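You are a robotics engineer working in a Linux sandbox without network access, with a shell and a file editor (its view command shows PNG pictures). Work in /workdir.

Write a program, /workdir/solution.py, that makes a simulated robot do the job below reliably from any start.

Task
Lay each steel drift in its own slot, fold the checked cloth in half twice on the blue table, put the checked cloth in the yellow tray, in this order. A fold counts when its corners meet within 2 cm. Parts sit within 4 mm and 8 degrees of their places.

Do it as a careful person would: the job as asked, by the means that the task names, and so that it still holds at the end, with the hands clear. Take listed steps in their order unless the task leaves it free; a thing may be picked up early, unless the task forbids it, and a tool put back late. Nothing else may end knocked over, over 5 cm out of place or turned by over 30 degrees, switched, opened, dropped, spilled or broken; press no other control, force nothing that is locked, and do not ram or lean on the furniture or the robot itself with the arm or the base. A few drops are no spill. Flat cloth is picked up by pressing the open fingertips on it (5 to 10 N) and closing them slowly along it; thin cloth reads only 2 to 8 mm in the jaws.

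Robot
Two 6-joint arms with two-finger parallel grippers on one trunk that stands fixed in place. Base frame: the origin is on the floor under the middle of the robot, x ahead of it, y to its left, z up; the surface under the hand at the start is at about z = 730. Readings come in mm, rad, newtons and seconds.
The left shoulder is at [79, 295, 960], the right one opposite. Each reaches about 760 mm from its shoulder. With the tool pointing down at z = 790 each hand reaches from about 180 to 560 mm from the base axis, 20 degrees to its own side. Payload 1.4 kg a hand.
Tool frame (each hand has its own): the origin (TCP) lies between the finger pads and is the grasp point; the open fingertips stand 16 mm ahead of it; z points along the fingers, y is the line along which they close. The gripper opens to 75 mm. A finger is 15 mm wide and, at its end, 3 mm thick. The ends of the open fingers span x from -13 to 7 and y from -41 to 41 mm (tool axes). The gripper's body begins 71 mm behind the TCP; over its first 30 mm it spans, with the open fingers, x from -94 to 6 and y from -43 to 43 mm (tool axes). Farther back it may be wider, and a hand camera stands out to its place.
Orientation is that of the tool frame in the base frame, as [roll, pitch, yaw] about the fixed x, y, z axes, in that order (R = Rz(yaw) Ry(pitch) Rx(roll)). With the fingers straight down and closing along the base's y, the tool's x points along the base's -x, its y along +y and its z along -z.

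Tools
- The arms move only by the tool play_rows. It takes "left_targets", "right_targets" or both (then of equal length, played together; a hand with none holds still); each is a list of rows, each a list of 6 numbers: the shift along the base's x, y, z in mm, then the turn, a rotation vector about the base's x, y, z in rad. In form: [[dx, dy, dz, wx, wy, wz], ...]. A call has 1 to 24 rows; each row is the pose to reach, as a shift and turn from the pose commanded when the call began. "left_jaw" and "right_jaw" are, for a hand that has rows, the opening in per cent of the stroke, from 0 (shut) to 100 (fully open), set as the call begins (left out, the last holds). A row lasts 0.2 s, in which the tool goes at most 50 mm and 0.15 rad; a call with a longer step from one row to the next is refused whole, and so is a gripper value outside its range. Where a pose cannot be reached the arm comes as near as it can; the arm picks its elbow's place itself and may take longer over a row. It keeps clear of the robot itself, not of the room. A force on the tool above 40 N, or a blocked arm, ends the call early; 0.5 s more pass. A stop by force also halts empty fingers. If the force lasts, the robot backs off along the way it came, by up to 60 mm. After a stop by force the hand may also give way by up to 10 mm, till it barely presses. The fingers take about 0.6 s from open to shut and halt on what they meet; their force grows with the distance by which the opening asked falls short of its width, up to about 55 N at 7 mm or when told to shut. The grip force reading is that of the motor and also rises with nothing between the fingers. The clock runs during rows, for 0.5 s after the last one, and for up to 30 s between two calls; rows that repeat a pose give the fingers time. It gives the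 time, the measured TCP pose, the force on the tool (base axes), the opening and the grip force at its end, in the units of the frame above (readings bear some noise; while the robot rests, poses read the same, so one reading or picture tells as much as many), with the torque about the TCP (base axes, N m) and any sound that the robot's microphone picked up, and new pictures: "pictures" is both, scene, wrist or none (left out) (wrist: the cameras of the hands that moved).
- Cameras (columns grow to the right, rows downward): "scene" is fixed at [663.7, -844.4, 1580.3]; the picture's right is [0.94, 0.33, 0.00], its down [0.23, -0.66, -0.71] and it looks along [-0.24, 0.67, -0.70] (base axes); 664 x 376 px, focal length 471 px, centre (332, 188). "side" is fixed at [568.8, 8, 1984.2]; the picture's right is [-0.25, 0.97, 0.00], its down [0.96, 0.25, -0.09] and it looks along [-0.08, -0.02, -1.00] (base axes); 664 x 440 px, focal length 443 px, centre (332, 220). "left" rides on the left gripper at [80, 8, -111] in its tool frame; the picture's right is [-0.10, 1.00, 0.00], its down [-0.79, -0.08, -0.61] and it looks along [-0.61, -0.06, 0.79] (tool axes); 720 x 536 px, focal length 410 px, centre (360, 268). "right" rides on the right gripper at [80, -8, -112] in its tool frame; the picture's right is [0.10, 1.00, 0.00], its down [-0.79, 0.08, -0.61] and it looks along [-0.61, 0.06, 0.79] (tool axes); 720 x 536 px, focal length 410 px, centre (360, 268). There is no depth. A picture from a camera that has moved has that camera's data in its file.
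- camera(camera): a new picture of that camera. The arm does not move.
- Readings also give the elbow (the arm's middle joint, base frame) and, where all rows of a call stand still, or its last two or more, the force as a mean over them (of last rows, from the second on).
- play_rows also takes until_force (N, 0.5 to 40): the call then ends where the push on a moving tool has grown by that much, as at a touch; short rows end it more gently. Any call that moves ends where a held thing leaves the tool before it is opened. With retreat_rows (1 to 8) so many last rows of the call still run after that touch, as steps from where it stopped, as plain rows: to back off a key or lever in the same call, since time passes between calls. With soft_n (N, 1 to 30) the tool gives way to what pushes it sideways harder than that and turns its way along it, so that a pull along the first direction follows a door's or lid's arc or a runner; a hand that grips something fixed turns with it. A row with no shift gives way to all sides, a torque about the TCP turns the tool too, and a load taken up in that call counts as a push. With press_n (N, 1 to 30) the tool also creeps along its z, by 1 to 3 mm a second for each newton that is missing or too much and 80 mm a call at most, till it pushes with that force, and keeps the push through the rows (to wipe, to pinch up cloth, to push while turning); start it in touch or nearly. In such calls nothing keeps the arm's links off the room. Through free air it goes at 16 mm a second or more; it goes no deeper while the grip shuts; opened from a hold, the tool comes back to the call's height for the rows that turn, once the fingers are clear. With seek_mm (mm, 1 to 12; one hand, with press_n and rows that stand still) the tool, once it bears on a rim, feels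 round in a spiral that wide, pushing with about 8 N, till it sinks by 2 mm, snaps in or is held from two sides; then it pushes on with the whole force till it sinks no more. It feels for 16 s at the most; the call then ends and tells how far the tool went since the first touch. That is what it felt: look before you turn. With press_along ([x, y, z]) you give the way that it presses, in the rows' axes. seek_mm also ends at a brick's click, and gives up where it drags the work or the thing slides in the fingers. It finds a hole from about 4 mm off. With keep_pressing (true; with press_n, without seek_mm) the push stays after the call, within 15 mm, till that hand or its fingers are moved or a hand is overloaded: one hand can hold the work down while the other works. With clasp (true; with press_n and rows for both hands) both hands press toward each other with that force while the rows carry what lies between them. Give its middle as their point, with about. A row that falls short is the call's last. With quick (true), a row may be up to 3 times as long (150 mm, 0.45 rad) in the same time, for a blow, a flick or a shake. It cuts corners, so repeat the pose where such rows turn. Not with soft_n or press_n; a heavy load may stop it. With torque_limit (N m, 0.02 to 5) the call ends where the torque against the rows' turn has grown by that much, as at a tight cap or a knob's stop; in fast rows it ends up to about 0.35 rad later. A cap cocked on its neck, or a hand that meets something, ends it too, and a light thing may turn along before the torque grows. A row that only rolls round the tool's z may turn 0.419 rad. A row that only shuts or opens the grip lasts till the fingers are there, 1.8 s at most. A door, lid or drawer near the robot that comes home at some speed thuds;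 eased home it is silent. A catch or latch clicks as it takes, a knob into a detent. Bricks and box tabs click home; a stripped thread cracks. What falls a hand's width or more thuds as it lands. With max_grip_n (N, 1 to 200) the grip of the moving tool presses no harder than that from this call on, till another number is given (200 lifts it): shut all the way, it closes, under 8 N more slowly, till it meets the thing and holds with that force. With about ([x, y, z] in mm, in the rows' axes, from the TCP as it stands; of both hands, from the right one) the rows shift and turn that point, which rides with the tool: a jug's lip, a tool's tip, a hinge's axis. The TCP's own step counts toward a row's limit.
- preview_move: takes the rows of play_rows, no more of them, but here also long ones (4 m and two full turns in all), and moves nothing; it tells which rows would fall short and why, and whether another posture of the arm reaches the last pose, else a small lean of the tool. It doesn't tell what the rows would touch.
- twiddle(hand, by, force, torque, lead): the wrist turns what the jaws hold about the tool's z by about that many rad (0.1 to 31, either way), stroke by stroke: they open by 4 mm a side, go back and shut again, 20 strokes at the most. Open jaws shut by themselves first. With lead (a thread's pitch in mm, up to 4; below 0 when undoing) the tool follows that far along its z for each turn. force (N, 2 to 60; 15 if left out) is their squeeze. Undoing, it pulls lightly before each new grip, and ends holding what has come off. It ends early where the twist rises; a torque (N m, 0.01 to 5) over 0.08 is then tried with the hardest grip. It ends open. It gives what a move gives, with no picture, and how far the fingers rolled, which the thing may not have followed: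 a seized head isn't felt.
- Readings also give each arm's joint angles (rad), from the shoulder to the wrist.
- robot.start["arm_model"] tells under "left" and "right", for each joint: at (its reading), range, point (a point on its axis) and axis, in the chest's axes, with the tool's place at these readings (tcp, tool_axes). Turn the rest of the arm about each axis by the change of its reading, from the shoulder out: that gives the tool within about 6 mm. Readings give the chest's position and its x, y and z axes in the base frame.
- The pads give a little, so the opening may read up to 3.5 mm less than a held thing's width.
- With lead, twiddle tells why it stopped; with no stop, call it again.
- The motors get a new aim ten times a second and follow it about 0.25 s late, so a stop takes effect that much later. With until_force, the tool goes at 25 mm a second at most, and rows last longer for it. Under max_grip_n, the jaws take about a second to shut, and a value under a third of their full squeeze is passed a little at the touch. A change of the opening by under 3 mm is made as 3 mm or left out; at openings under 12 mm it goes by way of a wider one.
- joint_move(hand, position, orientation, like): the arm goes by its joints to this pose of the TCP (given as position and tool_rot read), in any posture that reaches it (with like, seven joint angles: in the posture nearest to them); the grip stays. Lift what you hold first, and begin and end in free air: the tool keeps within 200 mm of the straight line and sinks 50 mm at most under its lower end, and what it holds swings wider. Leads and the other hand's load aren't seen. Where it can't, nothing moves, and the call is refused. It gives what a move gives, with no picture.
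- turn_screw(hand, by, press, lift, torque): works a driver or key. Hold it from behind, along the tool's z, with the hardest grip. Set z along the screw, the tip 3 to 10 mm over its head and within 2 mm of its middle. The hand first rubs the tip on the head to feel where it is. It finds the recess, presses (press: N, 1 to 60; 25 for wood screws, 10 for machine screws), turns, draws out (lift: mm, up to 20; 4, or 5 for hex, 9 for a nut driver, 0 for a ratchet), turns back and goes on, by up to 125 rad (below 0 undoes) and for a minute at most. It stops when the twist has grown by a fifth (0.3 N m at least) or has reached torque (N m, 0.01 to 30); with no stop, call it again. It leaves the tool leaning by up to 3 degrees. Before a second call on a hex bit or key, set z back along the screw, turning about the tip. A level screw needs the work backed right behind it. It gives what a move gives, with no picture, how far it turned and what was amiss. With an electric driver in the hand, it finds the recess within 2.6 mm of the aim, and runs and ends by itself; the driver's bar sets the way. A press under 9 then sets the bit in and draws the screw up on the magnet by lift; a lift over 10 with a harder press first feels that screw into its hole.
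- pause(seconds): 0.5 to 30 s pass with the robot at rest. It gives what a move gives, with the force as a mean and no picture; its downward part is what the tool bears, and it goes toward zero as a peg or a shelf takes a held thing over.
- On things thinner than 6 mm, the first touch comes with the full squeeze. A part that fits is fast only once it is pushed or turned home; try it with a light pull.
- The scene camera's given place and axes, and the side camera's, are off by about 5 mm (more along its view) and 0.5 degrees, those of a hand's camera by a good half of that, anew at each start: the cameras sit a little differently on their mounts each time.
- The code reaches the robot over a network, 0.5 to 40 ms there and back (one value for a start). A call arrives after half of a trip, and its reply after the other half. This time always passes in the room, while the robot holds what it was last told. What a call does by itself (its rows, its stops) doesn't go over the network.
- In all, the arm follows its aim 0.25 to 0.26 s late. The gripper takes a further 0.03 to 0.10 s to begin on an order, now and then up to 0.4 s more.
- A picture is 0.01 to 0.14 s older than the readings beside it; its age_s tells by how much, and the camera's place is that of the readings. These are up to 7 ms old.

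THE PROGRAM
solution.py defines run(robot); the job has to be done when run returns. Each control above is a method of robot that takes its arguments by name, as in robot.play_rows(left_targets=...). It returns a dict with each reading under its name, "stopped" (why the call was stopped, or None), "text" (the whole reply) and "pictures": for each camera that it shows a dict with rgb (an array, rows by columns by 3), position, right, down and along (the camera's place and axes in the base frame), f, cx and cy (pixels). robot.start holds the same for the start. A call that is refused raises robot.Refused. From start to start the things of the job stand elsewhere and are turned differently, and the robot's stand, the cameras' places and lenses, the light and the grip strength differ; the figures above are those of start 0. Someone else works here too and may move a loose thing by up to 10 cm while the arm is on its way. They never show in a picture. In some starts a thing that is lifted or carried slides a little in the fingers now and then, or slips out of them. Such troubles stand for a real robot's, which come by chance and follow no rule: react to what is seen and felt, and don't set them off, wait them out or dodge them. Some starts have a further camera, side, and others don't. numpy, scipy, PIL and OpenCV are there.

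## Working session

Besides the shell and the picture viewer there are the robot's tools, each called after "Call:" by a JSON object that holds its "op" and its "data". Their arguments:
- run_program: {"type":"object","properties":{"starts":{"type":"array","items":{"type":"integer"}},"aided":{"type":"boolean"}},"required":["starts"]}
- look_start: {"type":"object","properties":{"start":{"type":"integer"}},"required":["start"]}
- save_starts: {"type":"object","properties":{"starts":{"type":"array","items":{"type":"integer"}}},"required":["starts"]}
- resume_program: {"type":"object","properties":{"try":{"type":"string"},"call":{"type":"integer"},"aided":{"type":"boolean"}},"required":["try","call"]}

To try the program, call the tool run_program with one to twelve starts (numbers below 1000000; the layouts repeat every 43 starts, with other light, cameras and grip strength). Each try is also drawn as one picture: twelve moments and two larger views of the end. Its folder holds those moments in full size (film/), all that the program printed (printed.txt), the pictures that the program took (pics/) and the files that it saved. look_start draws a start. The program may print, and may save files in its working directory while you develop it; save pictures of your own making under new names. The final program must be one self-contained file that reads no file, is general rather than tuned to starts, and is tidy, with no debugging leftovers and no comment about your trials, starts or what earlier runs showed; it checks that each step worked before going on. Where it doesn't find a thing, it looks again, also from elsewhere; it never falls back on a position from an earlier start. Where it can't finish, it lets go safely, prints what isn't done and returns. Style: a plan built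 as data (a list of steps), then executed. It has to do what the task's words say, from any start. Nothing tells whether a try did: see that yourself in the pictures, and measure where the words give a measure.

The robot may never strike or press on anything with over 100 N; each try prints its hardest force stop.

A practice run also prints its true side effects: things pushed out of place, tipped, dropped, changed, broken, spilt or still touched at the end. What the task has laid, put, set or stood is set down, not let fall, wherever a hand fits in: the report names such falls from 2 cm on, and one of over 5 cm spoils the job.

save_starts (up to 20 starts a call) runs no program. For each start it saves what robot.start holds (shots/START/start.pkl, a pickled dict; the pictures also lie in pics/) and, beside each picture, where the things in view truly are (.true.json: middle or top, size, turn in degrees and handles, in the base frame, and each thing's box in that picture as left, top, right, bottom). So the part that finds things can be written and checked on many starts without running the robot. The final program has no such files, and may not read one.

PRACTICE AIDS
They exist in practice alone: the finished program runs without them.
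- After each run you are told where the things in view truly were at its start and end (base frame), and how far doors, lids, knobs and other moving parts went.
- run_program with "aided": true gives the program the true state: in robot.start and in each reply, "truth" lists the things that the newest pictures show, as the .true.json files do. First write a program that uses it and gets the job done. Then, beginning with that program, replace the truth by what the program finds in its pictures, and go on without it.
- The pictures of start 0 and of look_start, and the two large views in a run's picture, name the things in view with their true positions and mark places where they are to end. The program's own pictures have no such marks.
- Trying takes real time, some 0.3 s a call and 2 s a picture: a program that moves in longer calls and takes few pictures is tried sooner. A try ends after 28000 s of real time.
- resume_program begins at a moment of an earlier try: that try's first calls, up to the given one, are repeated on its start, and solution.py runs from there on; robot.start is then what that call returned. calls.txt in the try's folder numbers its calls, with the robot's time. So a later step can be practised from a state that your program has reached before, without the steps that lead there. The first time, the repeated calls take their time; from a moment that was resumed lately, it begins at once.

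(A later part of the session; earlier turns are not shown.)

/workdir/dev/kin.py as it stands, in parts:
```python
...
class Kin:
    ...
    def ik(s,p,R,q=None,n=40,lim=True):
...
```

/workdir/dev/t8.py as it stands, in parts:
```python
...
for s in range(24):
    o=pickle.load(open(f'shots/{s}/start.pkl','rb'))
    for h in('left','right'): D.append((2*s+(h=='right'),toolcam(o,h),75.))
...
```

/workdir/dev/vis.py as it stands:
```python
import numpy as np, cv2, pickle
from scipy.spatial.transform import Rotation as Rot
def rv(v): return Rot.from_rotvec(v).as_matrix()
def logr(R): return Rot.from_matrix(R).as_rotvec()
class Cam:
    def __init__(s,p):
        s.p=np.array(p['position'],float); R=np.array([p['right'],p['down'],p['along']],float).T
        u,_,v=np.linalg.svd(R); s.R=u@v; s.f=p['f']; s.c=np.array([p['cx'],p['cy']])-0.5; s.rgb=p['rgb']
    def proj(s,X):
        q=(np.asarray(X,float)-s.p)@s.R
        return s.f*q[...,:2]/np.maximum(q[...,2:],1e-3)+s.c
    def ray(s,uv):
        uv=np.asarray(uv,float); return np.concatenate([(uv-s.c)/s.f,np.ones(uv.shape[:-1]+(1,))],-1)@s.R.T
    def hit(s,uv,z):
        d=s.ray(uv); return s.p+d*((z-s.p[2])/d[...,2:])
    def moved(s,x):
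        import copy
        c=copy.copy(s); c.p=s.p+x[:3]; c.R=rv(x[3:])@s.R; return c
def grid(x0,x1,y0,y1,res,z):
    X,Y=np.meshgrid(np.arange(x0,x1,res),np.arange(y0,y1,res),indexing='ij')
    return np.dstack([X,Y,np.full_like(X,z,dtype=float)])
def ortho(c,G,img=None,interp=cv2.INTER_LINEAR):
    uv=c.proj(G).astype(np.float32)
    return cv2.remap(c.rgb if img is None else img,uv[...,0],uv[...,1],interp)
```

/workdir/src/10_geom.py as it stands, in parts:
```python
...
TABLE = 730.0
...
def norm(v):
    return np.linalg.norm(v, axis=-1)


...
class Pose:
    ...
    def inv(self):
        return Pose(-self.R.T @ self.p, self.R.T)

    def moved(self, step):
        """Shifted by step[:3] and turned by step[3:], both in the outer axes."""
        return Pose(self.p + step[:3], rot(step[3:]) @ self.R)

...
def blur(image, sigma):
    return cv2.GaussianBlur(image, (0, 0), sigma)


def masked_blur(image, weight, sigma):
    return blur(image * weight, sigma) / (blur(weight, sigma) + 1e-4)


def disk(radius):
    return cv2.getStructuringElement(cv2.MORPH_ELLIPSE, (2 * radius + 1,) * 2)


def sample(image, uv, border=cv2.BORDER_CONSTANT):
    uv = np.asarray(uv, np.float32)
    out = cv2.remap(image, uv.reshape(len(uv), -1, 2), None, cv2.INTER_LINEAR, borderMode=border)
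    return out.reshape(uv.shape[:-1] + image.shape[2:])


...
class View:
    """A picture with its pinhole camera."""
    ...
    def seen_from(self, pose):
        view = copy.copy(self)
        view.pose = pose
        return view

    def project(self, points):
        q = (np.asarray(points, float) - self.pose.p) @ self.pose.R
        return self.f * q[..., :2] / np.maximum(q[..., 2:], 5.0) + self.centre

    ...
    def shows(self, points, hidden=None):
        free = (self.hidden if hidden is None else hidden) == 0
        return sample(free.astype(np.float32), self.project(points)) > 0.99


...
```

View /workdir/start0/pics/000_scene.png

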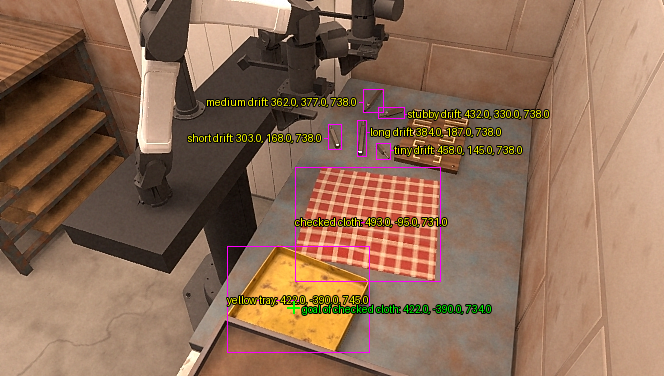

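```bash
cd /workdir; cat dev/t6.py; cat > dev/t11.py <<'E'
import sys; sys.path.insert(0,'dev')
from kin import *; import pickle
np.set_printoptions(suppress=True,precision=1,linewidth=200)
for run in ('runs/006_start26','runs/006_start6'):
    log=pickle.load(open(run+'/log.pkl','rb'))
    K={h:Kin(log[0][2],h) for h in('left','right')}
    last={}
    for i,(n,a,o) in enumerate(log):
        if 'cmd' not in o: continue
        h,p,R=o['cmd']; k=K[h]
        P=np.array(o[h+'_position']); RR=Rot.from_euler('xyz',o[h+'_tool_rot']).as_matrix()
        qr=np.array(o[h+'_joint angles'])[J]
        q0,_=k.ik(P,RR,qr,lim=False); qc,_=k.ik(p,R,qr,lim=False)
        if h in last and (run[-2:]=='26' or i<30): print(i,h[0],'dq',(q0-last[h])*1000,'lag',(qc-q0)*1000,'rd',(qr-q0)*1000,'r',round(np.hypot(P[0]-60,abs(P[1])-300)),o[h+'_ft_force'])
        last[h]=q0
E
python3 dev/t11.py; python3 -c "
import pickle
l=pickle.load(open('runs/006_start26/log.pkl','rb')); o=l[10][2]; print(o.keys()); print(o['text'])"
```

```text
import sys; sys.path.insert(0,'dev')
from vis import *
run='runs/004_start0'
from reg import *
log=pickle.load(open(run+'/log.pkl','rb'))
tab=((abs(G[...,0]-545)<275)&(abs(G[...,1]+15)<485)&(G[...,0]>285))
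c=Cam(log[22][2]['pictures']['side']); ch,ok=layers(c,s=0.6); ref,rw,_=warp(c,ch,ok,G); rw*=tab
c=Cam(log[4][2]['pictures']['left']); ch,ok=layers(c,'left',1.5); c,ncc,sd=register(c,ch,ok,ref,rw)
g=grid(480,700,110,370,0.25,748)
a=ortho(c,g,interp=cv2.INTER_CUBIC)
for x in range(480,700,20): cv2.putText(a,str(x),(0,int((x-480)*4)),0,.5,(0,255,0)); cv2.line(a,(0,(x-480)*4),(20,(x-480)*4),(0,255,0))
for y in range(120,370,20): cv2.putText(a,str(y),((y-110)*4,30),0,.5,(0,255,0)); cv2.line(a,((y-110)*4,0),((y-110)*4,15),(0,255,0))
im=log[9][2]['pictures']['left']['rgb']; b=cv2.resize(im[0:220,460:720],None,fx=4,fy=4,interpolation=cv2.INTER_CUBIC)
im=log[12][2]['pictures']['left']['rgb']; d=cv2.resize(im[0:260,0:693],(2080,780),interpolation=cv2.INTER_CUBIC)
cv2.imwrite('dev/m1.png',np.vstack([np.hstack([a,b]),d])[:,:,::-1])
5 l dq [ 115.9  646.2 -374.3 -351.1  198.4 1512.4] lag [ 2.6  6.9 -3.   4.9  4.9  7.1] rd [-0.2  0.2 -2.1  1.2  0.1  0.4] r 420 [-2.7, -0.2, -0.7]
6 l dq [  316.2   358.1  -798.7   233.4  -163.3 -1078.6] lag [  2.8  32.4 -46.1  24.9  -1.6  -5.1] rd [-0.4  4.1 -8.3  4.7 -0.6 -0. ] r 525 [-2.8, 1.0, 0.1]
7 l dq [-198.5 -591.6 1130.7 -451.8  -77.3 -343.2] lag [ -6.  -22.2  25.5  -6.9  -7.6  -5.3] rd [-0.9  1.7 -3.1 -0.4 -0.3  0.2] r 358 [1.5, -0.2, 1.0]
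8 l dq [ 349.4 -382.7  370.9 -257.1 -151.  -139.9] lag [  7.1 -15.5  -7.1  14.1  -1.8  -4.6] rd [ 0.7  2.4 -1.9 -0.4  0.7  0.1] r 328 [1.6, 0.0, -0.4]
9 l dq [ -357.8  1040.5 -1604.    631.6  -156.7  -358.7] lag [ 1.4 15.4 -4.8 12.2 -0.3 -0. ] rd [ 0.5 -1.1  1.1 -2.   0.4  0.8] r 570 [-4.1, -0.4, -0.3]
10 l dq [ 498.  -471.2  816.3  -78.6  800.4 1964.6] lag [ -0.6  13.2 -22.6   7.3   5.    1.8] rd [-0.5  0.1  0.8  0.6  1.   1.2] r 438 [-0.3, 0.8, 0.7]
11 l dq [ -380.4  -593.6   871.8  -252.8  -883.7 -2562.6] lag [ -4.5 -11.1   7.8   1.4  -5.2  -6.4] rd [-0.1  2.7 -1.  -0.6 -2.3 -1.2] r 259 [-0.2, 0.0, -0.2]
12 l dq [ 210.7  522.1 -848.    46.6  535.5 1569.7] lag [ 4.1 12.3 -6.2  6.1  3.6  1.7] rd [ 0.2  0.6 -1.  -1.2 -1.8  0.1] r 456 [-1.5, 0.5, -0.5]
13 l dq [-296.5 -524.3  758.4 -116.6  201.3  539.7] lag [-5.1  1.2 -1.9 -9.1  5.1  4.6] rd [-0.3  1.  -1.4  0.4 -0.1  1.4] r 289 [-1.1, 0.4, -0.6]
14 l dq [ 508.3  227.9 -354.8  167.  -193.9 -346.2] lag [  5.9  20.7 -21.4  13.9  -2.7   0.8] rd [-0.6  2.1 -2.7  0.3 -0.2 -0.4] r 342 [-1.1, -0.1, 0.3]
15 l dq [  -7.5  223.2 -231.4  101.8  -44.    -5.6] lag [  4.3  21.5 -24.1  10.6  -5.    5.4] rd [-0.1  1.9 -2.2  1.5 -0.2  0.1] r 374 [-2.1, 1.2, -0.1]
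16 l dq [-419.6 -250.9  294.    86.9  176.6 1029.6] lag [ -3.9 -10.    2.7  -1.6   3.8   6.7] rd [-0.5  1.8 -1.2  0.6  0.2 -1.4] r 313 [0.2, -0.3, -1.0]
17 l dq [  -0.3  -86.9  285.6 -346.2  -89.2 -743. ] lag [-2.4 -4.4 -0.7 -3.9 -5.6 -8.4] rd [-0.1  1.6 -0.8 -1.1  0.4 -0.4] r 275 [1.7, -0.2, 0.1]
18 l dq [  251.3   801.7 -1274.4   379.7  -141.3  -691.1] lag [ 2.1  8.3  8.1 -4.4 -5.9 -6.4] rd [-0.4  0.9 -0.4 -1.8 -0.3 -0.3] r 501 [-3.7, 1.1, 0.2]
19 l dq [-371.5 -221.5  301.1   10.  -105.3 -547.7] lag [  1.2 -19.8  13.6  -2.6  -3.9   2.4] rd [-0.9  0.4 -0.5 -0.8  1.   1.4] r 443 [2.5, -0.8, 0.6]
20 l dq [ 500.  -519.7  960.  -568.1   36.1  339.6] lag [  2.4 -11.6   3.3  -1.6   5.1   3.4] rd [ 0.1  0.2  0.5 -1.8 -1.1 -1.2] r 305 [0.5, -0.2, -0.9]
21 l dq [ -322.7   845.1 -1329.8   696.2    52.2   207.4] lag [ -0.9  40.5 -63.1  30.4   3.9  10.4] rd [-0.2  1.1 -2.7 -0.  -0.3  0.3] r 473 [-3.2, 0.2, -0.2]
22 l dq [-208.4 -317.2  525.8 -179.9   50.4  676.9] lag [ -1.7 -14.1   8.3  -3.7   1.4   3.6] rd [ 1.3  1.2 -3.5  1.9 -0.7 -0.5] r 413 [2.8, -0.3, 0.0]
23 l dq [ 237.7 -301.3  425.5 -410.4   -1.9 -600.9] lag [  2.2 -13.    0.3   1.   -3.6  -4.7] rd [ 0.5  0.5 -1.  -1.7  0.2 -0.7] r 392 [-0.4, -0.2, -0.7]
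24 l dq [ -30.   529.4 -700.3   60.7   -2.4  -35.6] lag [ -2.8  21.5 -31.6  20.3  -5.3  -5.3] rd [ 0.6  1.1 -0.7 -1.4  0.6 -0.1] r 541 [-3.4, -0.1, -0.2]
25 l dq [-0.2 -0.7  1.2 -1.5  0.  -0.2] lag [ -2.6  22.3 -32.8  21.8  -5.3  -5.1] rd [ 0.7  0.8 -1.9  0.1  0.6  0.1] r 541 [-2.4, 0.0, 0.3]
26 l dq [ 0.3  0.3 -0.7 -0.6 -0.  -4.5] lag [ -2.9  22.  -32.1  22.4  -5.3  -0.7] rd [ 0.5  1.5 -1.2  0.7  0.6 -0.4] r 541 [-0.7, 0.0, 0.5]
27 l dq [ 0.   0.1  0.1 -0.3  0.   0. ] lag [ -2.9  21.8 -32.2  22.7  -5.3  -0.7] rd [ 0.5  1.4 -1.3  1.   0.6  1.6] r 541 [-1.0, -0.4, -0.4]
28 l dq [0. 0. 0. 0. 0. 0.] lag [ -2.9  21.8 -32.2  22.7  -5.3  -0.7] rd [ 0.5  1.4 -1.3  1.   0.6  1.6] r 541 [-1.1, 0.7, -0.3]
29 l dq [-0. -0.  0. -0. -0. -0.] lag [ -2.9  21.8 -32.3  22.7  -5.3  -0.7] rd [ 0.5  1.4 -3.4  1.   0.6  1.6] r 541 [-1.6, -0.1, -1.0]
30 l dq [ -0.3   6.6 -14.7   8.   -0.1  -0.3] lag [ -3.   24.6 -35.6  23.2  -5.3  -0.7] rd [ 0.8  1.8 -2.7 -0.   0.7 -0.2] r 543 [-3.1, 0.4, -0.3]
31 l dq [  0.4  14.9 -25.9  10.    0.3   0.3] lag [ -3.7  19.4 -28.1  21.9  -5.7  -1.4] rd [ 0.4  0.9 -0.8  0.9  0.5 -0.5] r 546 [-2.6, 0.0, 0.1]
32 l dq [  0.    7.4 -18.5   9.1   0.2  -0.1] lag [ -4.1  21.8 -28.4  21.8  -6.   -1.6] rd [ 0.4  0.5 -1.3  1.8  0.3 -0.4] r 548 [-1.7, 0.0, 0.9]
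33 l dq [ -0.    9.4 -19.2   9.8  -0.   -0. ] lag [ -4.4  22.4 -28.4  21.2  -6.2  -1.9] rd [ 0.4  4.  -5.1  3.1  0.3 -0.4] r 550 [-2.9, 0.5, -0.1]
34 l dq [ -0.2  15.5 -29.4  15.8  -0.3  -0.1] lag [ -4.6  17.1 -18.7  14.8  -6.1  -2.2] rd [ 0.6  0.5  1.3 -0.7  0.6 -0.3] r 553 [-3.1, -0.5, 0.5]
35 l dq [ -1.3   9.6 -23.6  12.    0.1  -0.2] lag [ -3.7  17.9 -15.1  12.4  -6.3  -2.3] rd [-0.1  0.9 -3.1  1.3  0.5 -0.1] r 556 [-2.3, 0.5, -1.0]
36 l dq [  0.6  16.6 -28.7  12.1   0.3   0.5] lag [-4.6 11.9 -7.1 10.3 -6.8 -3.2] rd [-0.7  2.2 -2.4  1.2  0.2 -0.6] r 559 [-2.1, 0.6, -0.1]
37 l dq [ -0.4   6.4 -14.4   7.9  -0.2  -0.4] lag [ -4.5  16.5 -13.9  12.5  -6.7  -3.1] rd [-0.2  0.8 -2.1  0.3  0.4 -0.2] r 560 [-3.2, 1.2, -0.3]
38 l dq [ 1.2  0.3  7.4 -0.4  2.2  2.2] lag [-5.4  5.3 -0.1  2.7 -8.8 -4.9] rd [-1.5  0.5 -2.4  0.7 -1.8 -2.4] r 558 [3.2, -0.3, -0.5]
39 l dq [-1.2 -1.1 12.7 -6.7 -1.4 -1.8] lag [-3.9 -4.3  7.8 -0.5 -7.3 -2.8] rd [-0.3  3.7 -6.1  3.4 -0.5 -0.6] r 556 [3.8, -0.5, -1.1]
40 l dq [-0.5  3.7 20.7 -6.4 -1.2 -0.6] lag [ -3.  -18.4   7.2  -3.7  -5.9  -1.9] rd [ 0.2 -0.  -0.9 -0.2  0.8  0. ] r 551 [2.2, -1.0, -0.6]
41 l dq [ 0.3 -6.2 17.9 -8.6 -0.1  0.4] lag [ -3.  -22.5   9.   -4.5  -5.6  -2. ] rd [-0.2  0.2 -0.7 -0.6  0.9 -0.4] r 548 [3.0, -0.1, -0.3]
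42 l dq [  2.  -11.   17.4  -9.4   0.3  -0.2] lag [ -4.6 -21.5  10.8  -4.2  -5.7  -1.5] rd [-0.1  1.2 -1.2  0.9  0.6  1.7] r 547 [4.7, -1.5, -0.9]
43 l dq [ -1.6 -10.9  20.4  -8.5   0.1   0.4] lag [ -2.6 -20.4   9.1  -4.7  -5.6  -1.6] rd [-0.5  2.1 -2.6  2.3  0.6 -0.7] r 545 [1.9, -0.3, -0.7]
44 l dq [  1.  -10.9  18.4  -7.5   0.4   0.9] lag [ -3.2 -19.1   9.1  -5.9  -5.9  -2.1] rd [ 0.5  2.  -3.   2.8  0.2 -1.6] r 543 [2.4, 0.0, -0.1]
45 l dq [ -0.6  -8.6  19.8 -11.2  -0.2  -0.5] lag [ -2.3 -20.    7.3  -3.2  -5.5  -1.3] rd [-0.9  1.6 -3.8  3.1  0.4 -1.1] r 541 [2.1, 0.6, -0.4]
46 l dq [-1.8 -3.4  6.8 -4.4 -0.7 -1.7] lag [ -4.3 -17.6   2.4   0.2  -6.5  -3.1] rd [ 0.9  2.  -1.5  0.5  1.   0.7] r 540 [4.2, 0.0, -0.5]
47 l dq [-3.1 -3.8  7.8 -4.  -0.4 -0.8] lag [ -5.2 -14.6  -3.7   3.2  -7.7  -5.8] rd [ 0.9  0.8 -2.3  1.5  1.4 -0.6] r 539 [1.9, -0.3, -0.2]
48 l dq [-3.9 -0.7  0.5  0.2  0.4 -3.5] lag [ -5.2 -14.8  -2.5   2.1  -9.8  -5.9] rd [-0.2  1.5 -2.8  1.3 -1.  -0. ] r 539 [1.7, 0.7, -0.7]
49 l dq [-4.4  2.  -3.   2.8 -1.9 -3.9] lag [ -4.8 -17.6   2.1  -1.6  -9.5  -5.5] rd [ 0.2 -0.5  0.2 -1.5  0.9 -0.1] r 539 [1.3, 0.6, -0.9]
50 l dq [-4.7 -2.8  3.9 -3.2 -1.7 -4.3] lag [ -4.  -15.6  -0.3   0.7  -9.4  -4.7] rd [-0.2  2.3 -2.7  1.7  0.7 -0.8] r 539 [1.8, 0.7, -0.4]
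51 l dq [-4.1 -1.5  3.6 -2.3 -1.7 -3.7] lag [ -3.8 -14.8  -2.5   2.3  -9.4  -4.5] rd [ 0.9 -0.2 -0.3 -0.  -0.7 -0.1] r 539 [2.1, 0.9, -0.6]
52 l dq [-4.1 -0.6  1.6 -1.2 -1.7 -3.7] lag [ -3.6 -14.9  -2.8   2.7  -9.4  -4.3] rd [-1.   0.4 -1.9  1.2 -1.  -0.3] r 539 [1.6, 0.0, -0.8]
53 l dq [-2.4 -0.1 -0.2  0.2 -1.  -2.2] lag [ -5.2 -15.5  -1.3   1.7 -10.1  -5.7] rd [ 0.3  0.5 -1.8  0.9 -0.1 -1.2] r 539 [1.4, 0.1, -1.2]
54 l dq [ 2.3 -0.6  1.1 -0.5  0.   0.1] lag [ -3.5 -14.3  -3.6   3.   -8.4  -2.2] rd [ 1.1  1.1 -2.8  1.5 -0.1 -0.2] r 538 [1.0, -0.8, -0.7]
55 l dq [ 0.8  1.4 -2.7  3.4  0.2  0.8] lag [ -0.4 -14.9  -2.3   0.4  -7.    0.6] rd [ 0.3 -0.3  0.9 -1.9 -0.3 -1. ] r 538 [-1.2, -0.1, -0.3]
56 l dq [ 2.5 -2.4  4.5 -5.1  0.4  0.4] lag [  1.  -11.8  -8.2   6.2  -5.7   3.8] rd [-0.2  2.1 -4.6  3.2 -0.7 -1.4] r 538 [1.6, 0.1, 0.4]
57 l dq [ 2.5  0.2 -1.2  1.1  1.   2.3] lag [  2.4 -11.2  -8.5   6.   -5.1   5. ] rd [ 0.3  1.9 -3.4  2.1 -1.7 -1.7] r 539 [1.4, -0.1, -1.0]
58 l dq [ 4.3 -0.3  0.1  0.2 -0.1  2.1] lag [  2.  -10.1 -10.2   6.7  -3.4   6.4] rd [ 0.   2.2 -3.5  1.9 -1.6  0.2] r 539 [0.6, 0.4, -0.4]
59 l dq [ 4.2  1.5 -2.4  1.  -0.3  3.8] lag [  1.7 -10.7  -9.4   6.6  -1.5   6.1] rd [ 0.8  0.7 -1.   0.9  0.6  1.4] r 539 [1.5, 0.3, -0.2]
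60 l dq [ 2.7 -1.6  2.2 -0.7 -0.9  2.5] lag [  2.8  -8.2 -13.3   8.3   1.    7.2] rd [ 0.1  0.3 -0.2 -0.4  1.5  0.9] r 539 [3.5, 0.1, -0.5]
61 l dq [ 3.  -1.   2.3 -1.2  1.2  2.7] lag [  3.7  -6.3 -17.5  10.5   1.4   8. ] rd [ 0.1  1.3 -2.6  0.8  0.3  1.2] r 538 [1.0, -0.4, 0.1]
62 l dq [ 0.9 -0.6 -2.2  4.9  1.   2.7] lag [  2.8  -8.4 -18.3  11.3   0.4   5.2] rd [-0.8  0.9 -2.4 -0.1 -0.7 -1.6] r 538 [0.9, 0.3, -0.7]
63 l dq [ 0.5 -0.4  1.1  1.2 -0.8 -1.3] lag [  2.3 -10.7 -22.5  15.9   1.2   6.5] rd [ 0.6  1.3 -3.4  1.6  0.   1.7] r 537 [-0.6, 0.2, -0.6]
64 l dq [ 0.3  0.7 -9.8 11.1 -0.1  0.3] lag [  2.  -14.1 -15.9  10.7   1.2   6.2] rd [ 0.4  0.6  1.4 -2.4  0.1  1.4] r 538 [-1.4, 0.4, -1.1]
65 l dq [ 1.3 -1.5 -3.8  5.3  0.5  1.2] lag [  0.7 -15.3 -15.4  11.3   0.7   4.9] rd [ 1.   0.1  0.1 -0.8 -0.5  2.2] r 538 [-0.2, 0.8, -0.6]
66 l dq [ 0.1 -6.3 -1.4  2.7  1.3  1.7] lag [  0.6 -11.5 -17.4  14.5  -0.6   3.2] rd [-1.1  1.3 -1.5  0.5 -1.7 -1.6] r 539 [0.5, 0.8, -0.1]
67 l dq [-0.2 -2.4 -0.7  8.  -1.3 -1.8] lag [  0.8 -11.7 -20.1  12.4   0.7   5. ] rd [ 1.1  1.7 -2.7  1.5 -0.4  2.2] r 537 [-1.7, 0.2, -0.5]
68 l dq [ 0.5  0.6 -6.9  6.3  0.2  0.4] lag [  0.3 -14.7 -16.7  12.1   0.5   4.6] rd [ 0.6  1.1  0.2 -1.9 -0.6  1.8] r 538 [-1.3, -1.5, -1.4]
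69 l dq [-0.  -1.8 -5.5  5.4  0.6  0.8] lag [  0.3 -15.3 -14.8  12.7  -0.1   3.8] rd [ 0.6  0.9 -1.3  1.7 -1.2  1. ] r 539 [2.2, 0.5, -1.0]
70 l dq [ 0.   0.1  1.5 -1.6  0.   0. ] lag [  0.3 -12.9 -12.7   8.3  -0.1   3.7] rd [ 0.6  0.9 -3.8  1.3 -1.2  1. ] r 538 [0.5, -0.5, -0.4]
71 l dq [ 0.6  0.4 -0.4 -2.   0.8  1.4] lag [ -0.3 -10.9  -8.8   4.3  -0.9   2.4] rd [ 0.   2.4 -3.5  1.3 -2.  -0.4] r 539 [0.9, 0.1, -0.8]
72 l dq [-3.   0.6 -0.8  1.9 -3.4 -2.7] lag [ 2.7 -9.1 -4.5 -3.6  2.5  5. ] rd [ 1.   1.8 -1.6 -0.6 -0.6  0.2] r 539 [-1.9, 0.4, -0.6]
73 l dq [ 1.3  0.2 -0.6 -2.6  0.8  1.1] lag [ 1.4 -6.7 -0.6 -6.9  1.7  3.9] rd [-0.3  1.6 -1.1  1.   0.6  1.1] r 539 [0.8, 0.0, 0.2]
74 l dq [ 0.1  0.8 -1.  -1.8  0.2  0.1] lag [  1.2  -4.9   3.7 -11.1   1.5   3.9] rd [-0.4  0.8 -0.  -1.2  0.3  1.1] r 540 [-0.4, 0.7, -0.2]
75 l dq [-0.2 -1.1  2.6 -8.5  0.5 -0.5] lag [ 1.5 -1.1  4.3 -8.4  1.   4.4] rd [-0.2  1.9 -2.7  2.3 -0.1  1.6] r 541 [0.3, 0.0, -0.1]
76 l dq [-0.6 -0.9  4.1 -9.2  0.1  1. ] lag [ 2.1  2.5  3.3 -5.1  0.9  3.4] rd [ 0.4  2.8 -6.7  4.4 -0.2  0.6] r 543 [0.3, 0.3, 0.7]
77 l dq [ 0.4  2.8  2.9 -5.7  0.2  0.4] lag [ 1.7  2.4  3.4 -5.1  0.7  3. ] rd [ 0.   2.  -0.7 -0.9 -0.4  0.2] r 543 [-0.5, 0.6, 0.6]
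78 l dq [-387.9 -957.7  804.5  588.   -39.1 -375.9] lag [-2.6  4.8  1.1 -5.4 -1.5 -4.2] rd [ 0.9  0.7 -2.1  0.1  0.7  0.1] r 233 [-0.2, -0.9, 0.4]
79 r dq [ 544.3  166.8  352.5 -899.3 -367.4 -452.3] lag [ -3.7  10.9  -1.3   3.5  -6.4 -12.6] rd [-0.7  1.4 -0.7 -0.3 -0.1 -0.2] r 324 [-0.7, -0.9, -0.6]
80 r dq [  220.8   609.7 -1066.2   577.    781.9  1753.8] lag [ 2.4  5.4 -0.   1.8  7.2 10. ] rd [ 0.5  1.6 -1.5  0.7  2.   2. ] r 493 [-1.8, -1.1, 0.3]
81 r dq [ 236.1 -190.   228.7  141.3 -234.9  126.4] lag [-1.5 -4.9 -9.6  8.5 -5.5  3.2] rd [-0.6  1.7 -1.2  0.4  0.9 -0.4] r 413 [0.7, -0.2, 0.3]
82 r dq [-357.    47.2  188.7 -308.  -127.9 -782.9] lag [ -5.   12.4  -0.6  -3.8  -8.7 -11. ] rd [ 0.5  0.5  0.1 -0.6  1.8  0.5] r 397 [0.1, 0.5, 0.5]
83 r dq [  -73.1   495.3  -987.    542.5  -187.9 -1337. ] lag [ -6.2   6.9   5.5  -1.   -5.  -11.3] rd [-1.5 -1.8  1.1 -0.1 -0.3 -1.5] r 511 [-4.7, -0.9, -0.1]
84 r dq [ 244.1 -450.8  947.9 -580.8  280.1 1650.9] lag [  3.6 -16.7   6.4  -1.6   7.3   9.9] rd [-0.6 -1.   1.2 -0.4  0.6  0.6] r 420 [1.2, 1.7, -0.5]
85 r dq [-297.4 -607.4  635.  -152.5  -72.9 -451.9] lag [ -3.  -11.1   7.8   0.2  -9.6  -4.6] rd [-0.2 -0.5 -0.8  0.1 -0.5  0.5] r 292 [1.8, 0.7, 0.4]
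86 r dq [ 557.6  283.1 -361.2   58.8  -93.7 -281.2] lag [ 6.4 13.3 -6.6 -0.5 -7.  -2.4] rd [ 0.2  0.4 -0.7 -0.7 -0.8 -1.2] r 377 [-0.8, -1.1, 0.4]
87 r dq [-580.3 -595.2  635.4 -210.4    9.3   46.5] lag [-2.6 -9.5  9.  -1.9 -4.  -0.6] rd [ 1.5  0.6 -0.  -1.3  1.   1.2] r 259 [1.0, -0.4, -0.2]
88 r dq [ 270.7  686.4 -603.8  332.3   -7.1 -183. ] lag [-0.1 13.5 -7.7  6.5 -1.7 -7.6] rd [-0.2  0.2 -0.2  1.3  1.1  1.2] r 326 [-0.7, -0.5, 0.1]
89 r dq [-272.1 -533.7  712.4 -588.2   52.5  263.7] lag [ -0.1 -12.3   4.2  -1.    1.9  12.3] rd [-1.1 -0.1  0.4 -0.4 -1.4 -0.5] r 260 [-0.9, 0.1, -0.8]
90 r dq [ 134.9  405.1 -498.   438.7  -29.1  -29.9] lag [ 5.6 10.4 -8.5  4.5 -6.3 -3.4] rd [ 1.  -0.2 -0.6  0.9 -0.2 -0.6] r 297 [-0.7, -0.2, -1.0]
5 l dq [ 122.1  629.  -357.3 -353.   203.6 1522. ] lag [ 1.4 11.2 -7.1 -2.2  4.6  3.6] rd [ 1.2  3.6 -3.7  1.9 -0.3 -0.6] r 418 [-3.1, -0.5, -0.5]
6 l dq [  316.4   380.7  -837.9   242.1  -157.4 -1078.8] lag [ 1.6 13.3 -9.6  8.5 -7.9 -8.1] rd [  0.8   4.9 -10.9   5.7   0.1   1.2] r 528 [-1.6, 1.0, 0.6]
7 l dq [-203.1 -618.5 1176.2 -462.   -84.  -346. ] lag [ -2.8 -13.4  14.7 -12.1  -7.2  -5.7] rd [ 0.9  0.4 -0.1 -2.3  0.2  0.2] r 354 [3.0, 0.6, 0.2]
8 l dq [ 362.3 -378.8  349.3 -244.9 -143.6 -134.8] lag [ -2.5 -10.9   3.8  -3.1  -9.  -10.1] rd [-0.4  0.1 -0.4  0.6 -1.2 -2.1] r 328 [1.2, -0.9, -0.5]
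9 l dq [ -361.9  1046.3 -1588.9   618.4  -152.2  -356.7] lag [ -4.   13.9  -8.2   7.7 -11.8  -7.4] rd [ 0.5  2.8 -6.5  3.2 -1.  -1.3] r 568 [-4.7, -1.0, -1.2]
10 l dq [ 493.5 -470.9  799.9  -80.6  789.8 1954.3] lag [-1.5 11.2 -9.4  4.4  4.2  4.6] rd [-1.   0.7 -3.4  1.8 -1.8  1.3] r 441 [-1.1, 1.1, -0.5]
11 l dq [ -380.8  -599.1   891.4  -260.   -880.9 -2560.4] lag [-5.2 -6.8  0.1  6.8 -8.8 -5.9] rd [-0.2  0.8 -1.9 -0.2  0.1 -0.3] r 258 [1.4, 0.1, 0.3]
12 l dq [ 210.5  526.1 -853.5   53.3  530.3 1567.4] lag [ 3.8 12.  -7.7  4.2  5.1  4.7] rd [ 0.3  0.7 -1.4 -0.4 -0.1 -0.6] r 455 [-1.6, 1.1, -0.1]
13 l dq [-299.6 -516.8  752.  -122.   205.2  540.9] lag [-2.7 -6.4  2.6 -5.6  2.6  5.9] rd [-0.1  2.4 -1.4  0.6 -1.3  1.5] r 291 [1.2, -0.5, 0.2]
14 l dq [ 514.6  234.1 -363.5  178.2 -195.9 -341.1] lag [ 2.4  6.6 -7.8  6.3 -3.  -2.5] rd [ 0.4  2.4 -2.9  0.4 -0.4  0.6] r 343 [-0.7, 0.4, 0.0]
15 l dq [  -3.3  220.3 -230.5   92.7  -41.5   -2.5] lag [ -3.4  10.3 -11.2  12.   -7.7  -1. ] rd [-0.3  2.1 -0.3  0.7 -0.9  1.1] r 378 [-1.5, 1.5, -0.7]
16 l dq [-425.4 -259.1  302.6   86.4  173.7 1026.1] lag [ -6.  -12.8   6.7   0.3   4.    3.4] rd [-0.9  2.2 -2.9  1.4  0.4 -0. ] r 315 [1.0, 0.0, -0.2]
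17 l dq [  -3.7  -83.6  280.9 -340.4  -87.7 -746.3] lag [ -1.2 -10.4   7.8  -7.8  -7.1  -8.5] rd [ 1.9  2.7 -0.8 -0.3  0.1  0.3] r 276 [1.0, 0.3, -0.5]
18 l dq [  253.9   787.  -1246.3   363.3  -140.6  -690.7] lag [  1.1  16.6 -10.5   7.8  -7.9  -6.3] rd [ 1.   0.8  0.5 -2.5 -0.3 -0. ] r 500 [-2.5, 0.8, -0.1]
19 l dq [-366.2 -220.   298.4    8.3 -102.4 -533.2] lag [ -5.1 -12.4  -3.4  11.9  -8.8 -12.1] rd [ 0.2  0.8 -0.9  0.1 -0.9 -0.8] r 442 [3.0, 0.6, 0.5]
20 l dq [ 499.  -509.9  938.6 -549.9   32.8  326.3] lag [ -3.  -14.3   7.9  -5.2   3.4   2.1] rd [ 0.2  0.6 -0.5 -1.9 -0.7 -1.1] r 305 [2.5, -0.3, -0.6]
21 l dq [ -328.9   858.6 -1357.3   703.3    47.2   209.4] lag [ -0.   24.  -30.2  19.2   7.4   7.3] rd [ 1.1  3.  -6.1  1.8 -0.9  1.5] r 477 [-3.9, 0.8, -0.1]
22 l dq [-206.9 -336.3  570.  -197.    52.4  670.6] lag [ -2.5 -11.   -3.8   2.6   2.8   6.7] rd [ 1.   2.4 -4.1  1.8 -0.3  0.9] r 411 [2.1, -0.5, 0.2]
23 l dq [ 238.9 -300.3  414.5 -404.     7.8 -594.1] lag [  0.2 -10.9  -0.8   0.9 -12.1  -8.4] rd [ 1.1  0.7 -2.6  2.8 -0.1  1. ] r 392 [1.6, -0.7, -0.1]
24 l dq [ -28.8  532.3 -715.2   66.4  -12.4  -39.5] lag [ -5.9  20.5 -17.4  14.4  -3.7  -4.9] rd [ 1.9  0.4 -3.5  2.4  2.3  0.6] r 544 [-1.5, -0.2, 0.6]
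25 l dq [ 0.5  0.1 -0.5  0.7  2.4  0.5] lag [ -6.4  20.4 -16.9  13.7  -6.1  -5.4] rd [ 1.4  0.3 -2.9  1.7 -0.1  0.1] r 544 [-1.4, -0.1, 0.8]
26 l dq [-0.5  0.9 -1.   5.1 -0.6 -0.1] lag [ -5.8  19.5 -15.9   8.6  -5.5  -5.3] rd [-0.1  1.4 -3.9  1.7  0.5  0.2] r 543 [-2.1, 0.1, -0.5]
27 l dq [-0.4 -0.2  0.   0.2 -0.2 -0.4] lag [ -5.5  19.7 -15.9   8.4  -5.3  -4.9] rd [ 0.3  1.6 -2.   1.5  0.7  0.5] r 543 [-1.0, -0.4, 0.6]
28 l dq [-0.1  0.1  0.2 -0.3  0.4  0.8] lag [ -5.3  19.6 -16.1   8.7  -5.7  -5.7] rd [ 0.4  1.5 -2.2  1.7  0.3 -0.3] r 543 [-1.3, 0.2, 0.2]
29 l dq [ 0.   0.1  0.2 -0.3  0.   0. ] lag [ -5.3  19.5 -16.3   9.   -5.7  -5.7] rd [ 0.4  1.4 -2.3  2.   0.3 -0.3] r 543 [-0.7, -0.4, 0.0]
dict_keys(['stopped', 'text', 'time_s', 'left_position', 'left_tool_rot', 'left_ft_force', 'left_mean force', 'left_wrist_torque', 'left_gripper_width', 'left_finger_force', 'left_joint angles', 'left_elbow', 'right_position', 'right_tool_rot', 'right_ft_force', 'right_mean force', 'right_wrist_torque', 'right_gripper_width', 'right_finger_force', 'right_joint angles', 'right_elbow', "left joints allow a turn about the tool's z of", 'chest position', 'chest axes', 'truth', 'pictures', 'cmd'])
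time_s: 19.0
left_position: [471.4, 150.8, 863.8]
left_tool_rot: [3.14, 0.475, -2.276]
left_ft_force: [-0.3, 0.8, 0.7]
left_mean force: [-1.7, 0.92, -0.24]
left_wrist_torque: [-0.03, 0.01, 0.01]
left_gripper_width: 74.9
left_finger_force: 0.0
left_joint angles: [0.429, 0.621, 0.0, 1.47, 0.915, 2.028, 1.265]
left_elbow: [218.1, 228.1, 1175.1]
right_position: [275.5, -379.2, 948.7]
right_tool_rot: [-3.136, -0.003, 3.138]
right_ft_force: [0.1, 0.2, 0.2]
right_mean force: [-0.81, 0.89, -0.1]
right_wrist_torque: [0.01, -0.01, 0.0]
right_gripper_width: 74.9
right_finger_force: 0.1
right_joint angles: [-0.293, 0.009, 0.0, 1.943, 1.192, 1.578, -0.29]
right_elbow: [81.0, -306.0, 1224.2]
left joints allow a turn about the tool's z of: [3.491, -0.698]
chest position: [0.1, 0.1, 959.9]
chest axes: [[1.0, 0.0, 0.0], [0.0, 1.0, 0.0], [0.0, 0.0, 1.0]]
```

```bash
cd /workdir; cat > dev/t12.py <<'E'
import sys; sys.path.insert(0,'dev')
from vis import *
G=grid(120,950,-700,680,3,730); ims=[]
for s in range(int(sys.argv[1]),int(sys.argv[1])+20):
    o=pickle.load(open(f'shots/{s}/start.pkl','rb')); c=Cam(o['pictures']['scene']); im=ortho(c,G).copy(); cv2.putText(im,str(s),(5,20),0,.7,(0,255,0),2); ims.append(im)
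cv2.imwrite('dev/m1.png',np.vstack([np.hstack(ims[i:i+4]) for i in range(0,20,4)])[:,:,::-1])
E
python3 dev/t12.py 0
```

```text
(no output)
```

View /workdir/dev/m1.png

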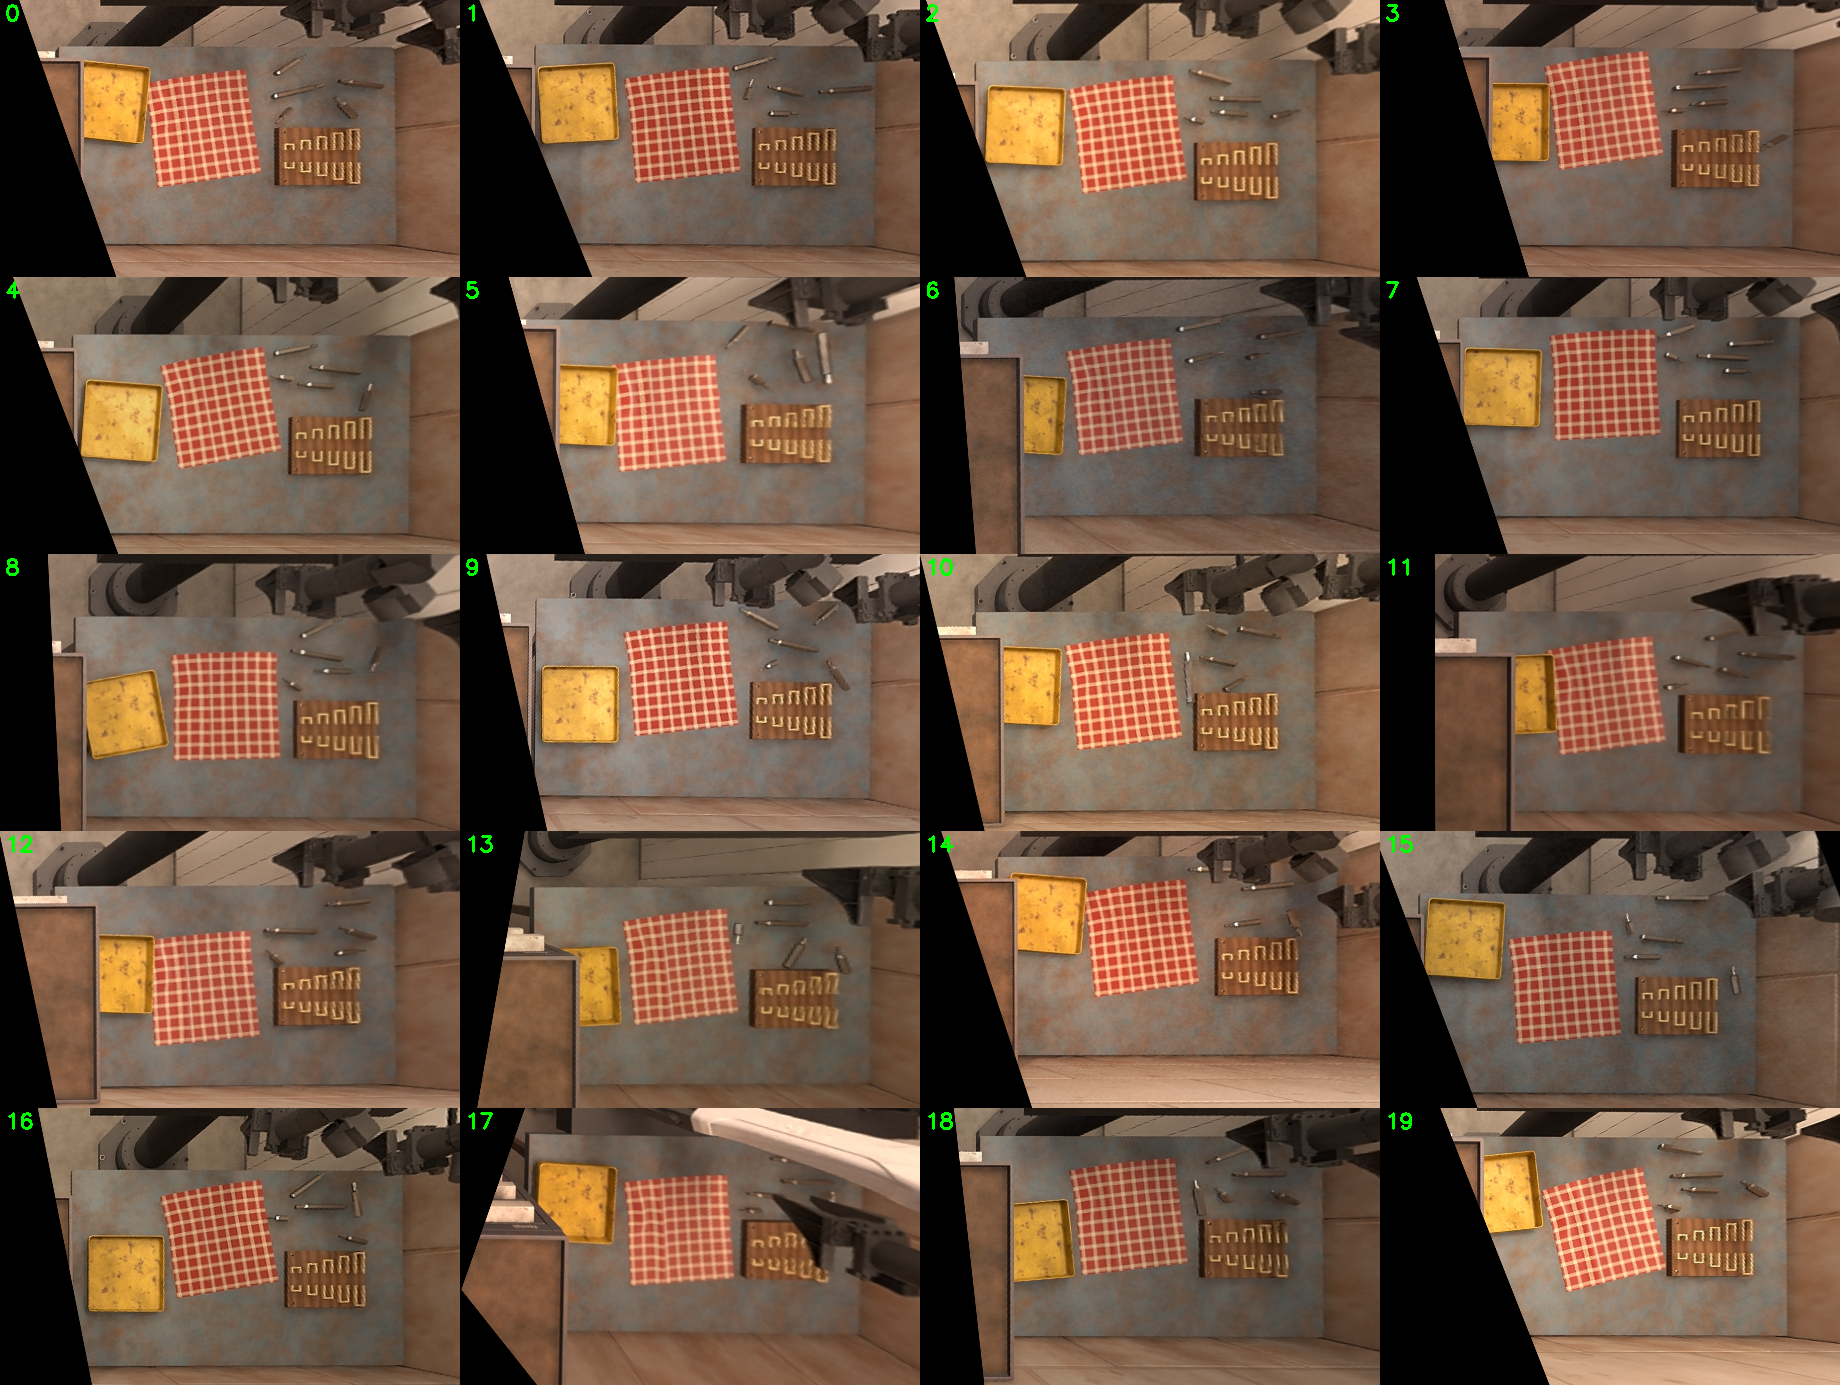

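```bash
cd /workdir; cat > src/20_table.py <<'E'


# ---------------------------------------------------------------- the table top as a reference

CELL = 2.0
PLAN_VIEW = np.dstack(np.meshgrid(np.arange(120, 980, CELL), np.arange(-700, 700, CELL), TABLE,
                                  indexing="ij")).astype(np.float32)
TABLE_SIZE = np.array([580.0, 1000.0])


def cell_of(points):
    """Column and row in the plan view."""
    return ((np.asarray(points)[..., :2] - PLAN_VIEW[0, 0, :2]) / CELL)[..., ::-1]


def point_of(cells):
    return np.asarray(cells, float)[..., ::-1] * CELL + PLAN_VIEW[0, 0, :2]


def warmth(log):
    """Red against blue: shows the table's stains and ignores shadows."""
    return log[..., 0] - log[..., 2]


def smooth_part(view, scale):
    """Pixels away from sharp edges, and so from the things on the table."""
    light = blur(view.log.mean(2), scale)
    slope = np.hypot(cv2.Sobel(light, cv2.CV_32F, 1, 0), cv2.Sobel(light, cv2.CV_32F, 0, 1)) / 8
    sharp = cv2.morphologyEx((slope > 0.035).astype(np.uint8), cv2.MORPH_CLOSE, disk(round(5 * scale)))
    return ((cv2.dilate(sharp, disk(round(2 * scale))) | view.hidden) == 0).astype(np.float32)


class Table:
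    """The table top as the scene camera shows it. Hand cameras are located against its stains."""

    def __init__(self, scene):
        uv = scene.project(PLAN_VIEW)
        tint = sample(warmth(scene.log), uv)
        xs, ys = PLAN_VIEW[:, 0, 0], PLAN_VIEW[0, :, 1]
        self.far_corner = np.array([self.wall(xs, np.median(tint[:, abs(ys) < 300], 1), 740),
                                    self.wall(ys, np.median(tint[abs(xs - 620) < 150], 0), 400)])
        self.near_corner = self.far_corner - TABLE_SIZE
        self.top = self.holds(PLAN_VIEW, 12)
        self.tint = np.median(tint[self.top & (PLAN_VIEW[..., 1] > -250)])
        self.sum, self.weight = np.zeros_like(tint), np.zeros_like(tint)
        self.add(scene)

    @staticmethod
    def wall(places, tint, beyond):
        rise = gaussian_filter1d(tint, 2, order=1)
        return places[np.argmax(rise * (places > beyond))]

    def holds(self, points, margin=0.0):
        xy = np.asarray(points)[..., :2]
        return ((xy > self.near_corner + margin) & (xy < self.far_corner - margin)).all(-1)

    def add(self, scene):
        """Take in the bare table that this picture shows."""
        uv = scene.project(PLAN_VIEW)
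        tint, light = sample(warmth(scene.log), uv), sample(scene.log.mean(2), uv)
        other = (blur(tint, 1.5) > self.tint + 0.3) | (light < np.median(light[self.top]) - 0.6)
        other = cv2.morphologyEx(other.astype(np.uint8), cv2.MORPH_OPEN, disk(2))
        other = cv2.dilate(cv2.morphologyEx(other, cv2.MORPH_CLOSE, disk(8)), disk(4))
        bare = self.top & (other == 0) & (sample(smooth_part(scene, 0.6), uv) > 0.9)
        self.sum += tint * bare
        self.weight += bare

    def locate(self, view, sigma):
        """The camera's pose that makes its picture agree with the table: pose, covariance, agreement."""
        tint, usable = blur(warmth(view.log), 1.2), smooth_part(view, 1.4)
        seen = np.argwhere(sample(usable, view.project(PLAN_VIEW[::8, ::8])) * self.weight[::8, ::8]) * 8
        if len(seen) < 30:
            return view.pose, None, 0.0
        low, high = np.maximum(seen.min(0) - 24, 0), seen.max(0) + 24
        box = np.s_[low[0]:high[0], low[1]:high[1]]
        points, known = PLAN_VIEW[box], self.weight[box] > 0
        stains = self.sum[box] / np.maximum(self.weight[box], 1)
        prior = np.diag(1 / np.asarray(sigma, float) ** 2)
        x = np.zeros(6)
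        for scale in [8] * 5 * int(sigma[0] > 8) + [4, 4, 4, 2, 2, 1, 1, 1]:
            pose = view.pose.moved(x)
            uv = view.seen_from(pose).project(points)
            ray = points - pose.p.astype(np.float32)
            both = (known & (sample(usable, uv) > 0.9) & (-ray[..., 2] > 0.35 * norm(ray))).astype(np.float32)

            def shrink(image):
                return cv2.resize(image, None, fx=1 / scale, fy=1 / scale, interpolation=cv2.INTER_AREA)

            weight = shrink(both)
            use = weight > 0.5
            if use.sum() < 25:
                return view.pose, None, 0.0
            a, b = (shrink(image * both) / (weight + 1e-6) for image in (sample(tint, uv), stains))
            fine_a, fine_b = masked_blur(a, weight, 1.2), masked_blur(b, weight, 1.2)
            a, b = fine_a - masked_blur(a, weight, 6), fine_b - masked_blur(b, weight, 6)
            gain = np.median(abs(b[use])) / (np.median(abs(a[use])) + 1e-9)
            error = a * gain - b
            local = masked_blur(error ** 2, weight, 2.5)[use]
            noise = np.median(local) + 1e-9
            fit = 1 / (1 + (local / noise / 2) ** 2)
            slope = np.stack(np.gradient((fine_a * gain + fine_b) / 2, CELL * scale), -1)[use]
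            ray = shrink(ray)[use]
            slope = np.c_[slope, -(slope * ray[:, :2]).sum(1) / ray[:, 2]]
            jac = np.c_[slope, np.cross(ray, slope)]
            trust = fit / noise / 25
            information = jac.T @ (jac * trust[:, None]) + prior
            x = x + np.linalg.solve(information, jac.T @ (error[use] * trust) - prior @ x)
        a, b = a[use], b[use]
        agreement = (fit * a * b).sum() / np.sqrt((fit * a * a).sum() * (fit * b * b).sum() + 1e-18)
        return view.pose.moved(x), np.linalg.inv(information), agreement
E
cat > dev/t13.py <<'E'
import pickle,time,sys
exec(open('src/10_geom.py').read()+open('src/20_table.py').read())
np.set_printoptions(suppress=True,precision=2,linewidth=200)
ims=[]
for s in range(60):
    o=pickle.load(open(f'shots/{s}/start.pkl','rb')); v=View(o['pictures']['scene']); t=Table(v)
    import json; T=[x for x in json.load(open(f'shots/{s}/pics/000_scene.true.json'))['things'] if x['name']=='blue table'][0]['top']
    print(s,t.far_corner-TABLE_SIZE/2-T[:2],round(t.tint,2),int(t.weight.sum()),end=' | ')
    if 10<=s<22:
        im=sample(v.rgb,v.project(PLAN_VIEW)); im[t.weight==0]//=3; ims.append(im)
cv2.imwrite('dev/m1.png',np.vstack([np.hstack(ims[i:i+3]) for i in range(0,12,3)])[:,:,::-1])
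E
python3 dev/t13.py
```

```text
0 [17.  1.] 0.34 64025 | 1 [  17. -133.] 0.33 52490 | 2 [13.  3.] 0.37 65792 | 3 [21.  3.] 0.33 61722 | 4 [ 3. -9.] 0.31 66354 | 5 [23. 29.] 0.31 62211 | 6 [-3.  5.] 0.21 60808 | 7 [   3. -121.] 0.28 55420 | 8 [  23. -125.] 0.31 58343 | 9 [11. -5.] 0.25 68899 | 10 [ 3. -1.] 0.38 65849 | 11 [ 5. 33.] 0.33 58016 | 12 [-3. -1.] 0.3 60356 | 13 [-7. -5.] 0.35 59590 | 14 [ 5. 15.] 0.4 62868 | 15 [21. -9.] 0.22 65662 | 16 [  7. -27.] 0.33 69913 | 17 [ 7. -3.] 0.38 52029 | 18 [19. 23.] 0.29 59851 | 19 [ 15. -15.] 0.34 56560 | 20 [  -3. -159.] 0.31 57108 | 21 [13.  3.] 0.31 58424 | 22 [17.  1.] 0.18 64079 | 23 [7. 7.] 0.3 61241 | 24 [13. 13.] 0.32 62605 | 25 [  3. -35.] 0.31 54317 | 26 [ 1. 17.] 0.36 60923 | 27 [ -7. -13.] 0.36 63803 | 28 [ -1. -19.] 0.29 59585 | 29 [ 1. 19.] 0.28 63922 | 30 [7. 9.] 0.28 58999 | 31 [ 5. 23.] 0.4 56851 | 32 [ 13. -13.] 0.38 65506 | 33 [  15. -159.] 0.38 54909 | 34 [3. 5.] 0.25 54023 | 35 [  -5. -149.] 0.37 51633 | 36 [19. -7.] 0.26 60323 | 37 [  3. -23.] 0.25 54297 | 38 [   3. -171.] 0.29 49911 | 39 [  3. -17.] 0.27 68187 | 40 [ 15. -17.] 0.27 61621 | 41 [  7. -17.] 0.3 62991 | 42 [ 5. 11.] 0.17 63159 | 43 [7. 3.] 0.32 52601 | 44 [ 21. -13.] 0.35 58446 | 45 [9. 7.] 0.25 62535 | 46 [  9. -11.] 0.26 67648 | 47 [-19. -43.] 0.28 59437 | 48 [13. -7.] 0.3 56985 | 49 [15. 45.] 0.3 69114 | 50 [ 7. -1.] 0.3 61376 | 51 [  1. -25.] 0.27 57059 | 52 [7. 9.] 0.3 56205 | 53 [  9. -11.] 0.35 60273 | 54 [  1. -17.] 0.3 64221 | 55 [19. 29.] 0.29 61219 | 56 [  23. -125.] 0.38 49593 | 57 [  3. -11.] 0.35 61020 | 58 [-1. 15.] 0.28 70673 | 59 [ -7. -15.] 0.25 60917 | 
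```

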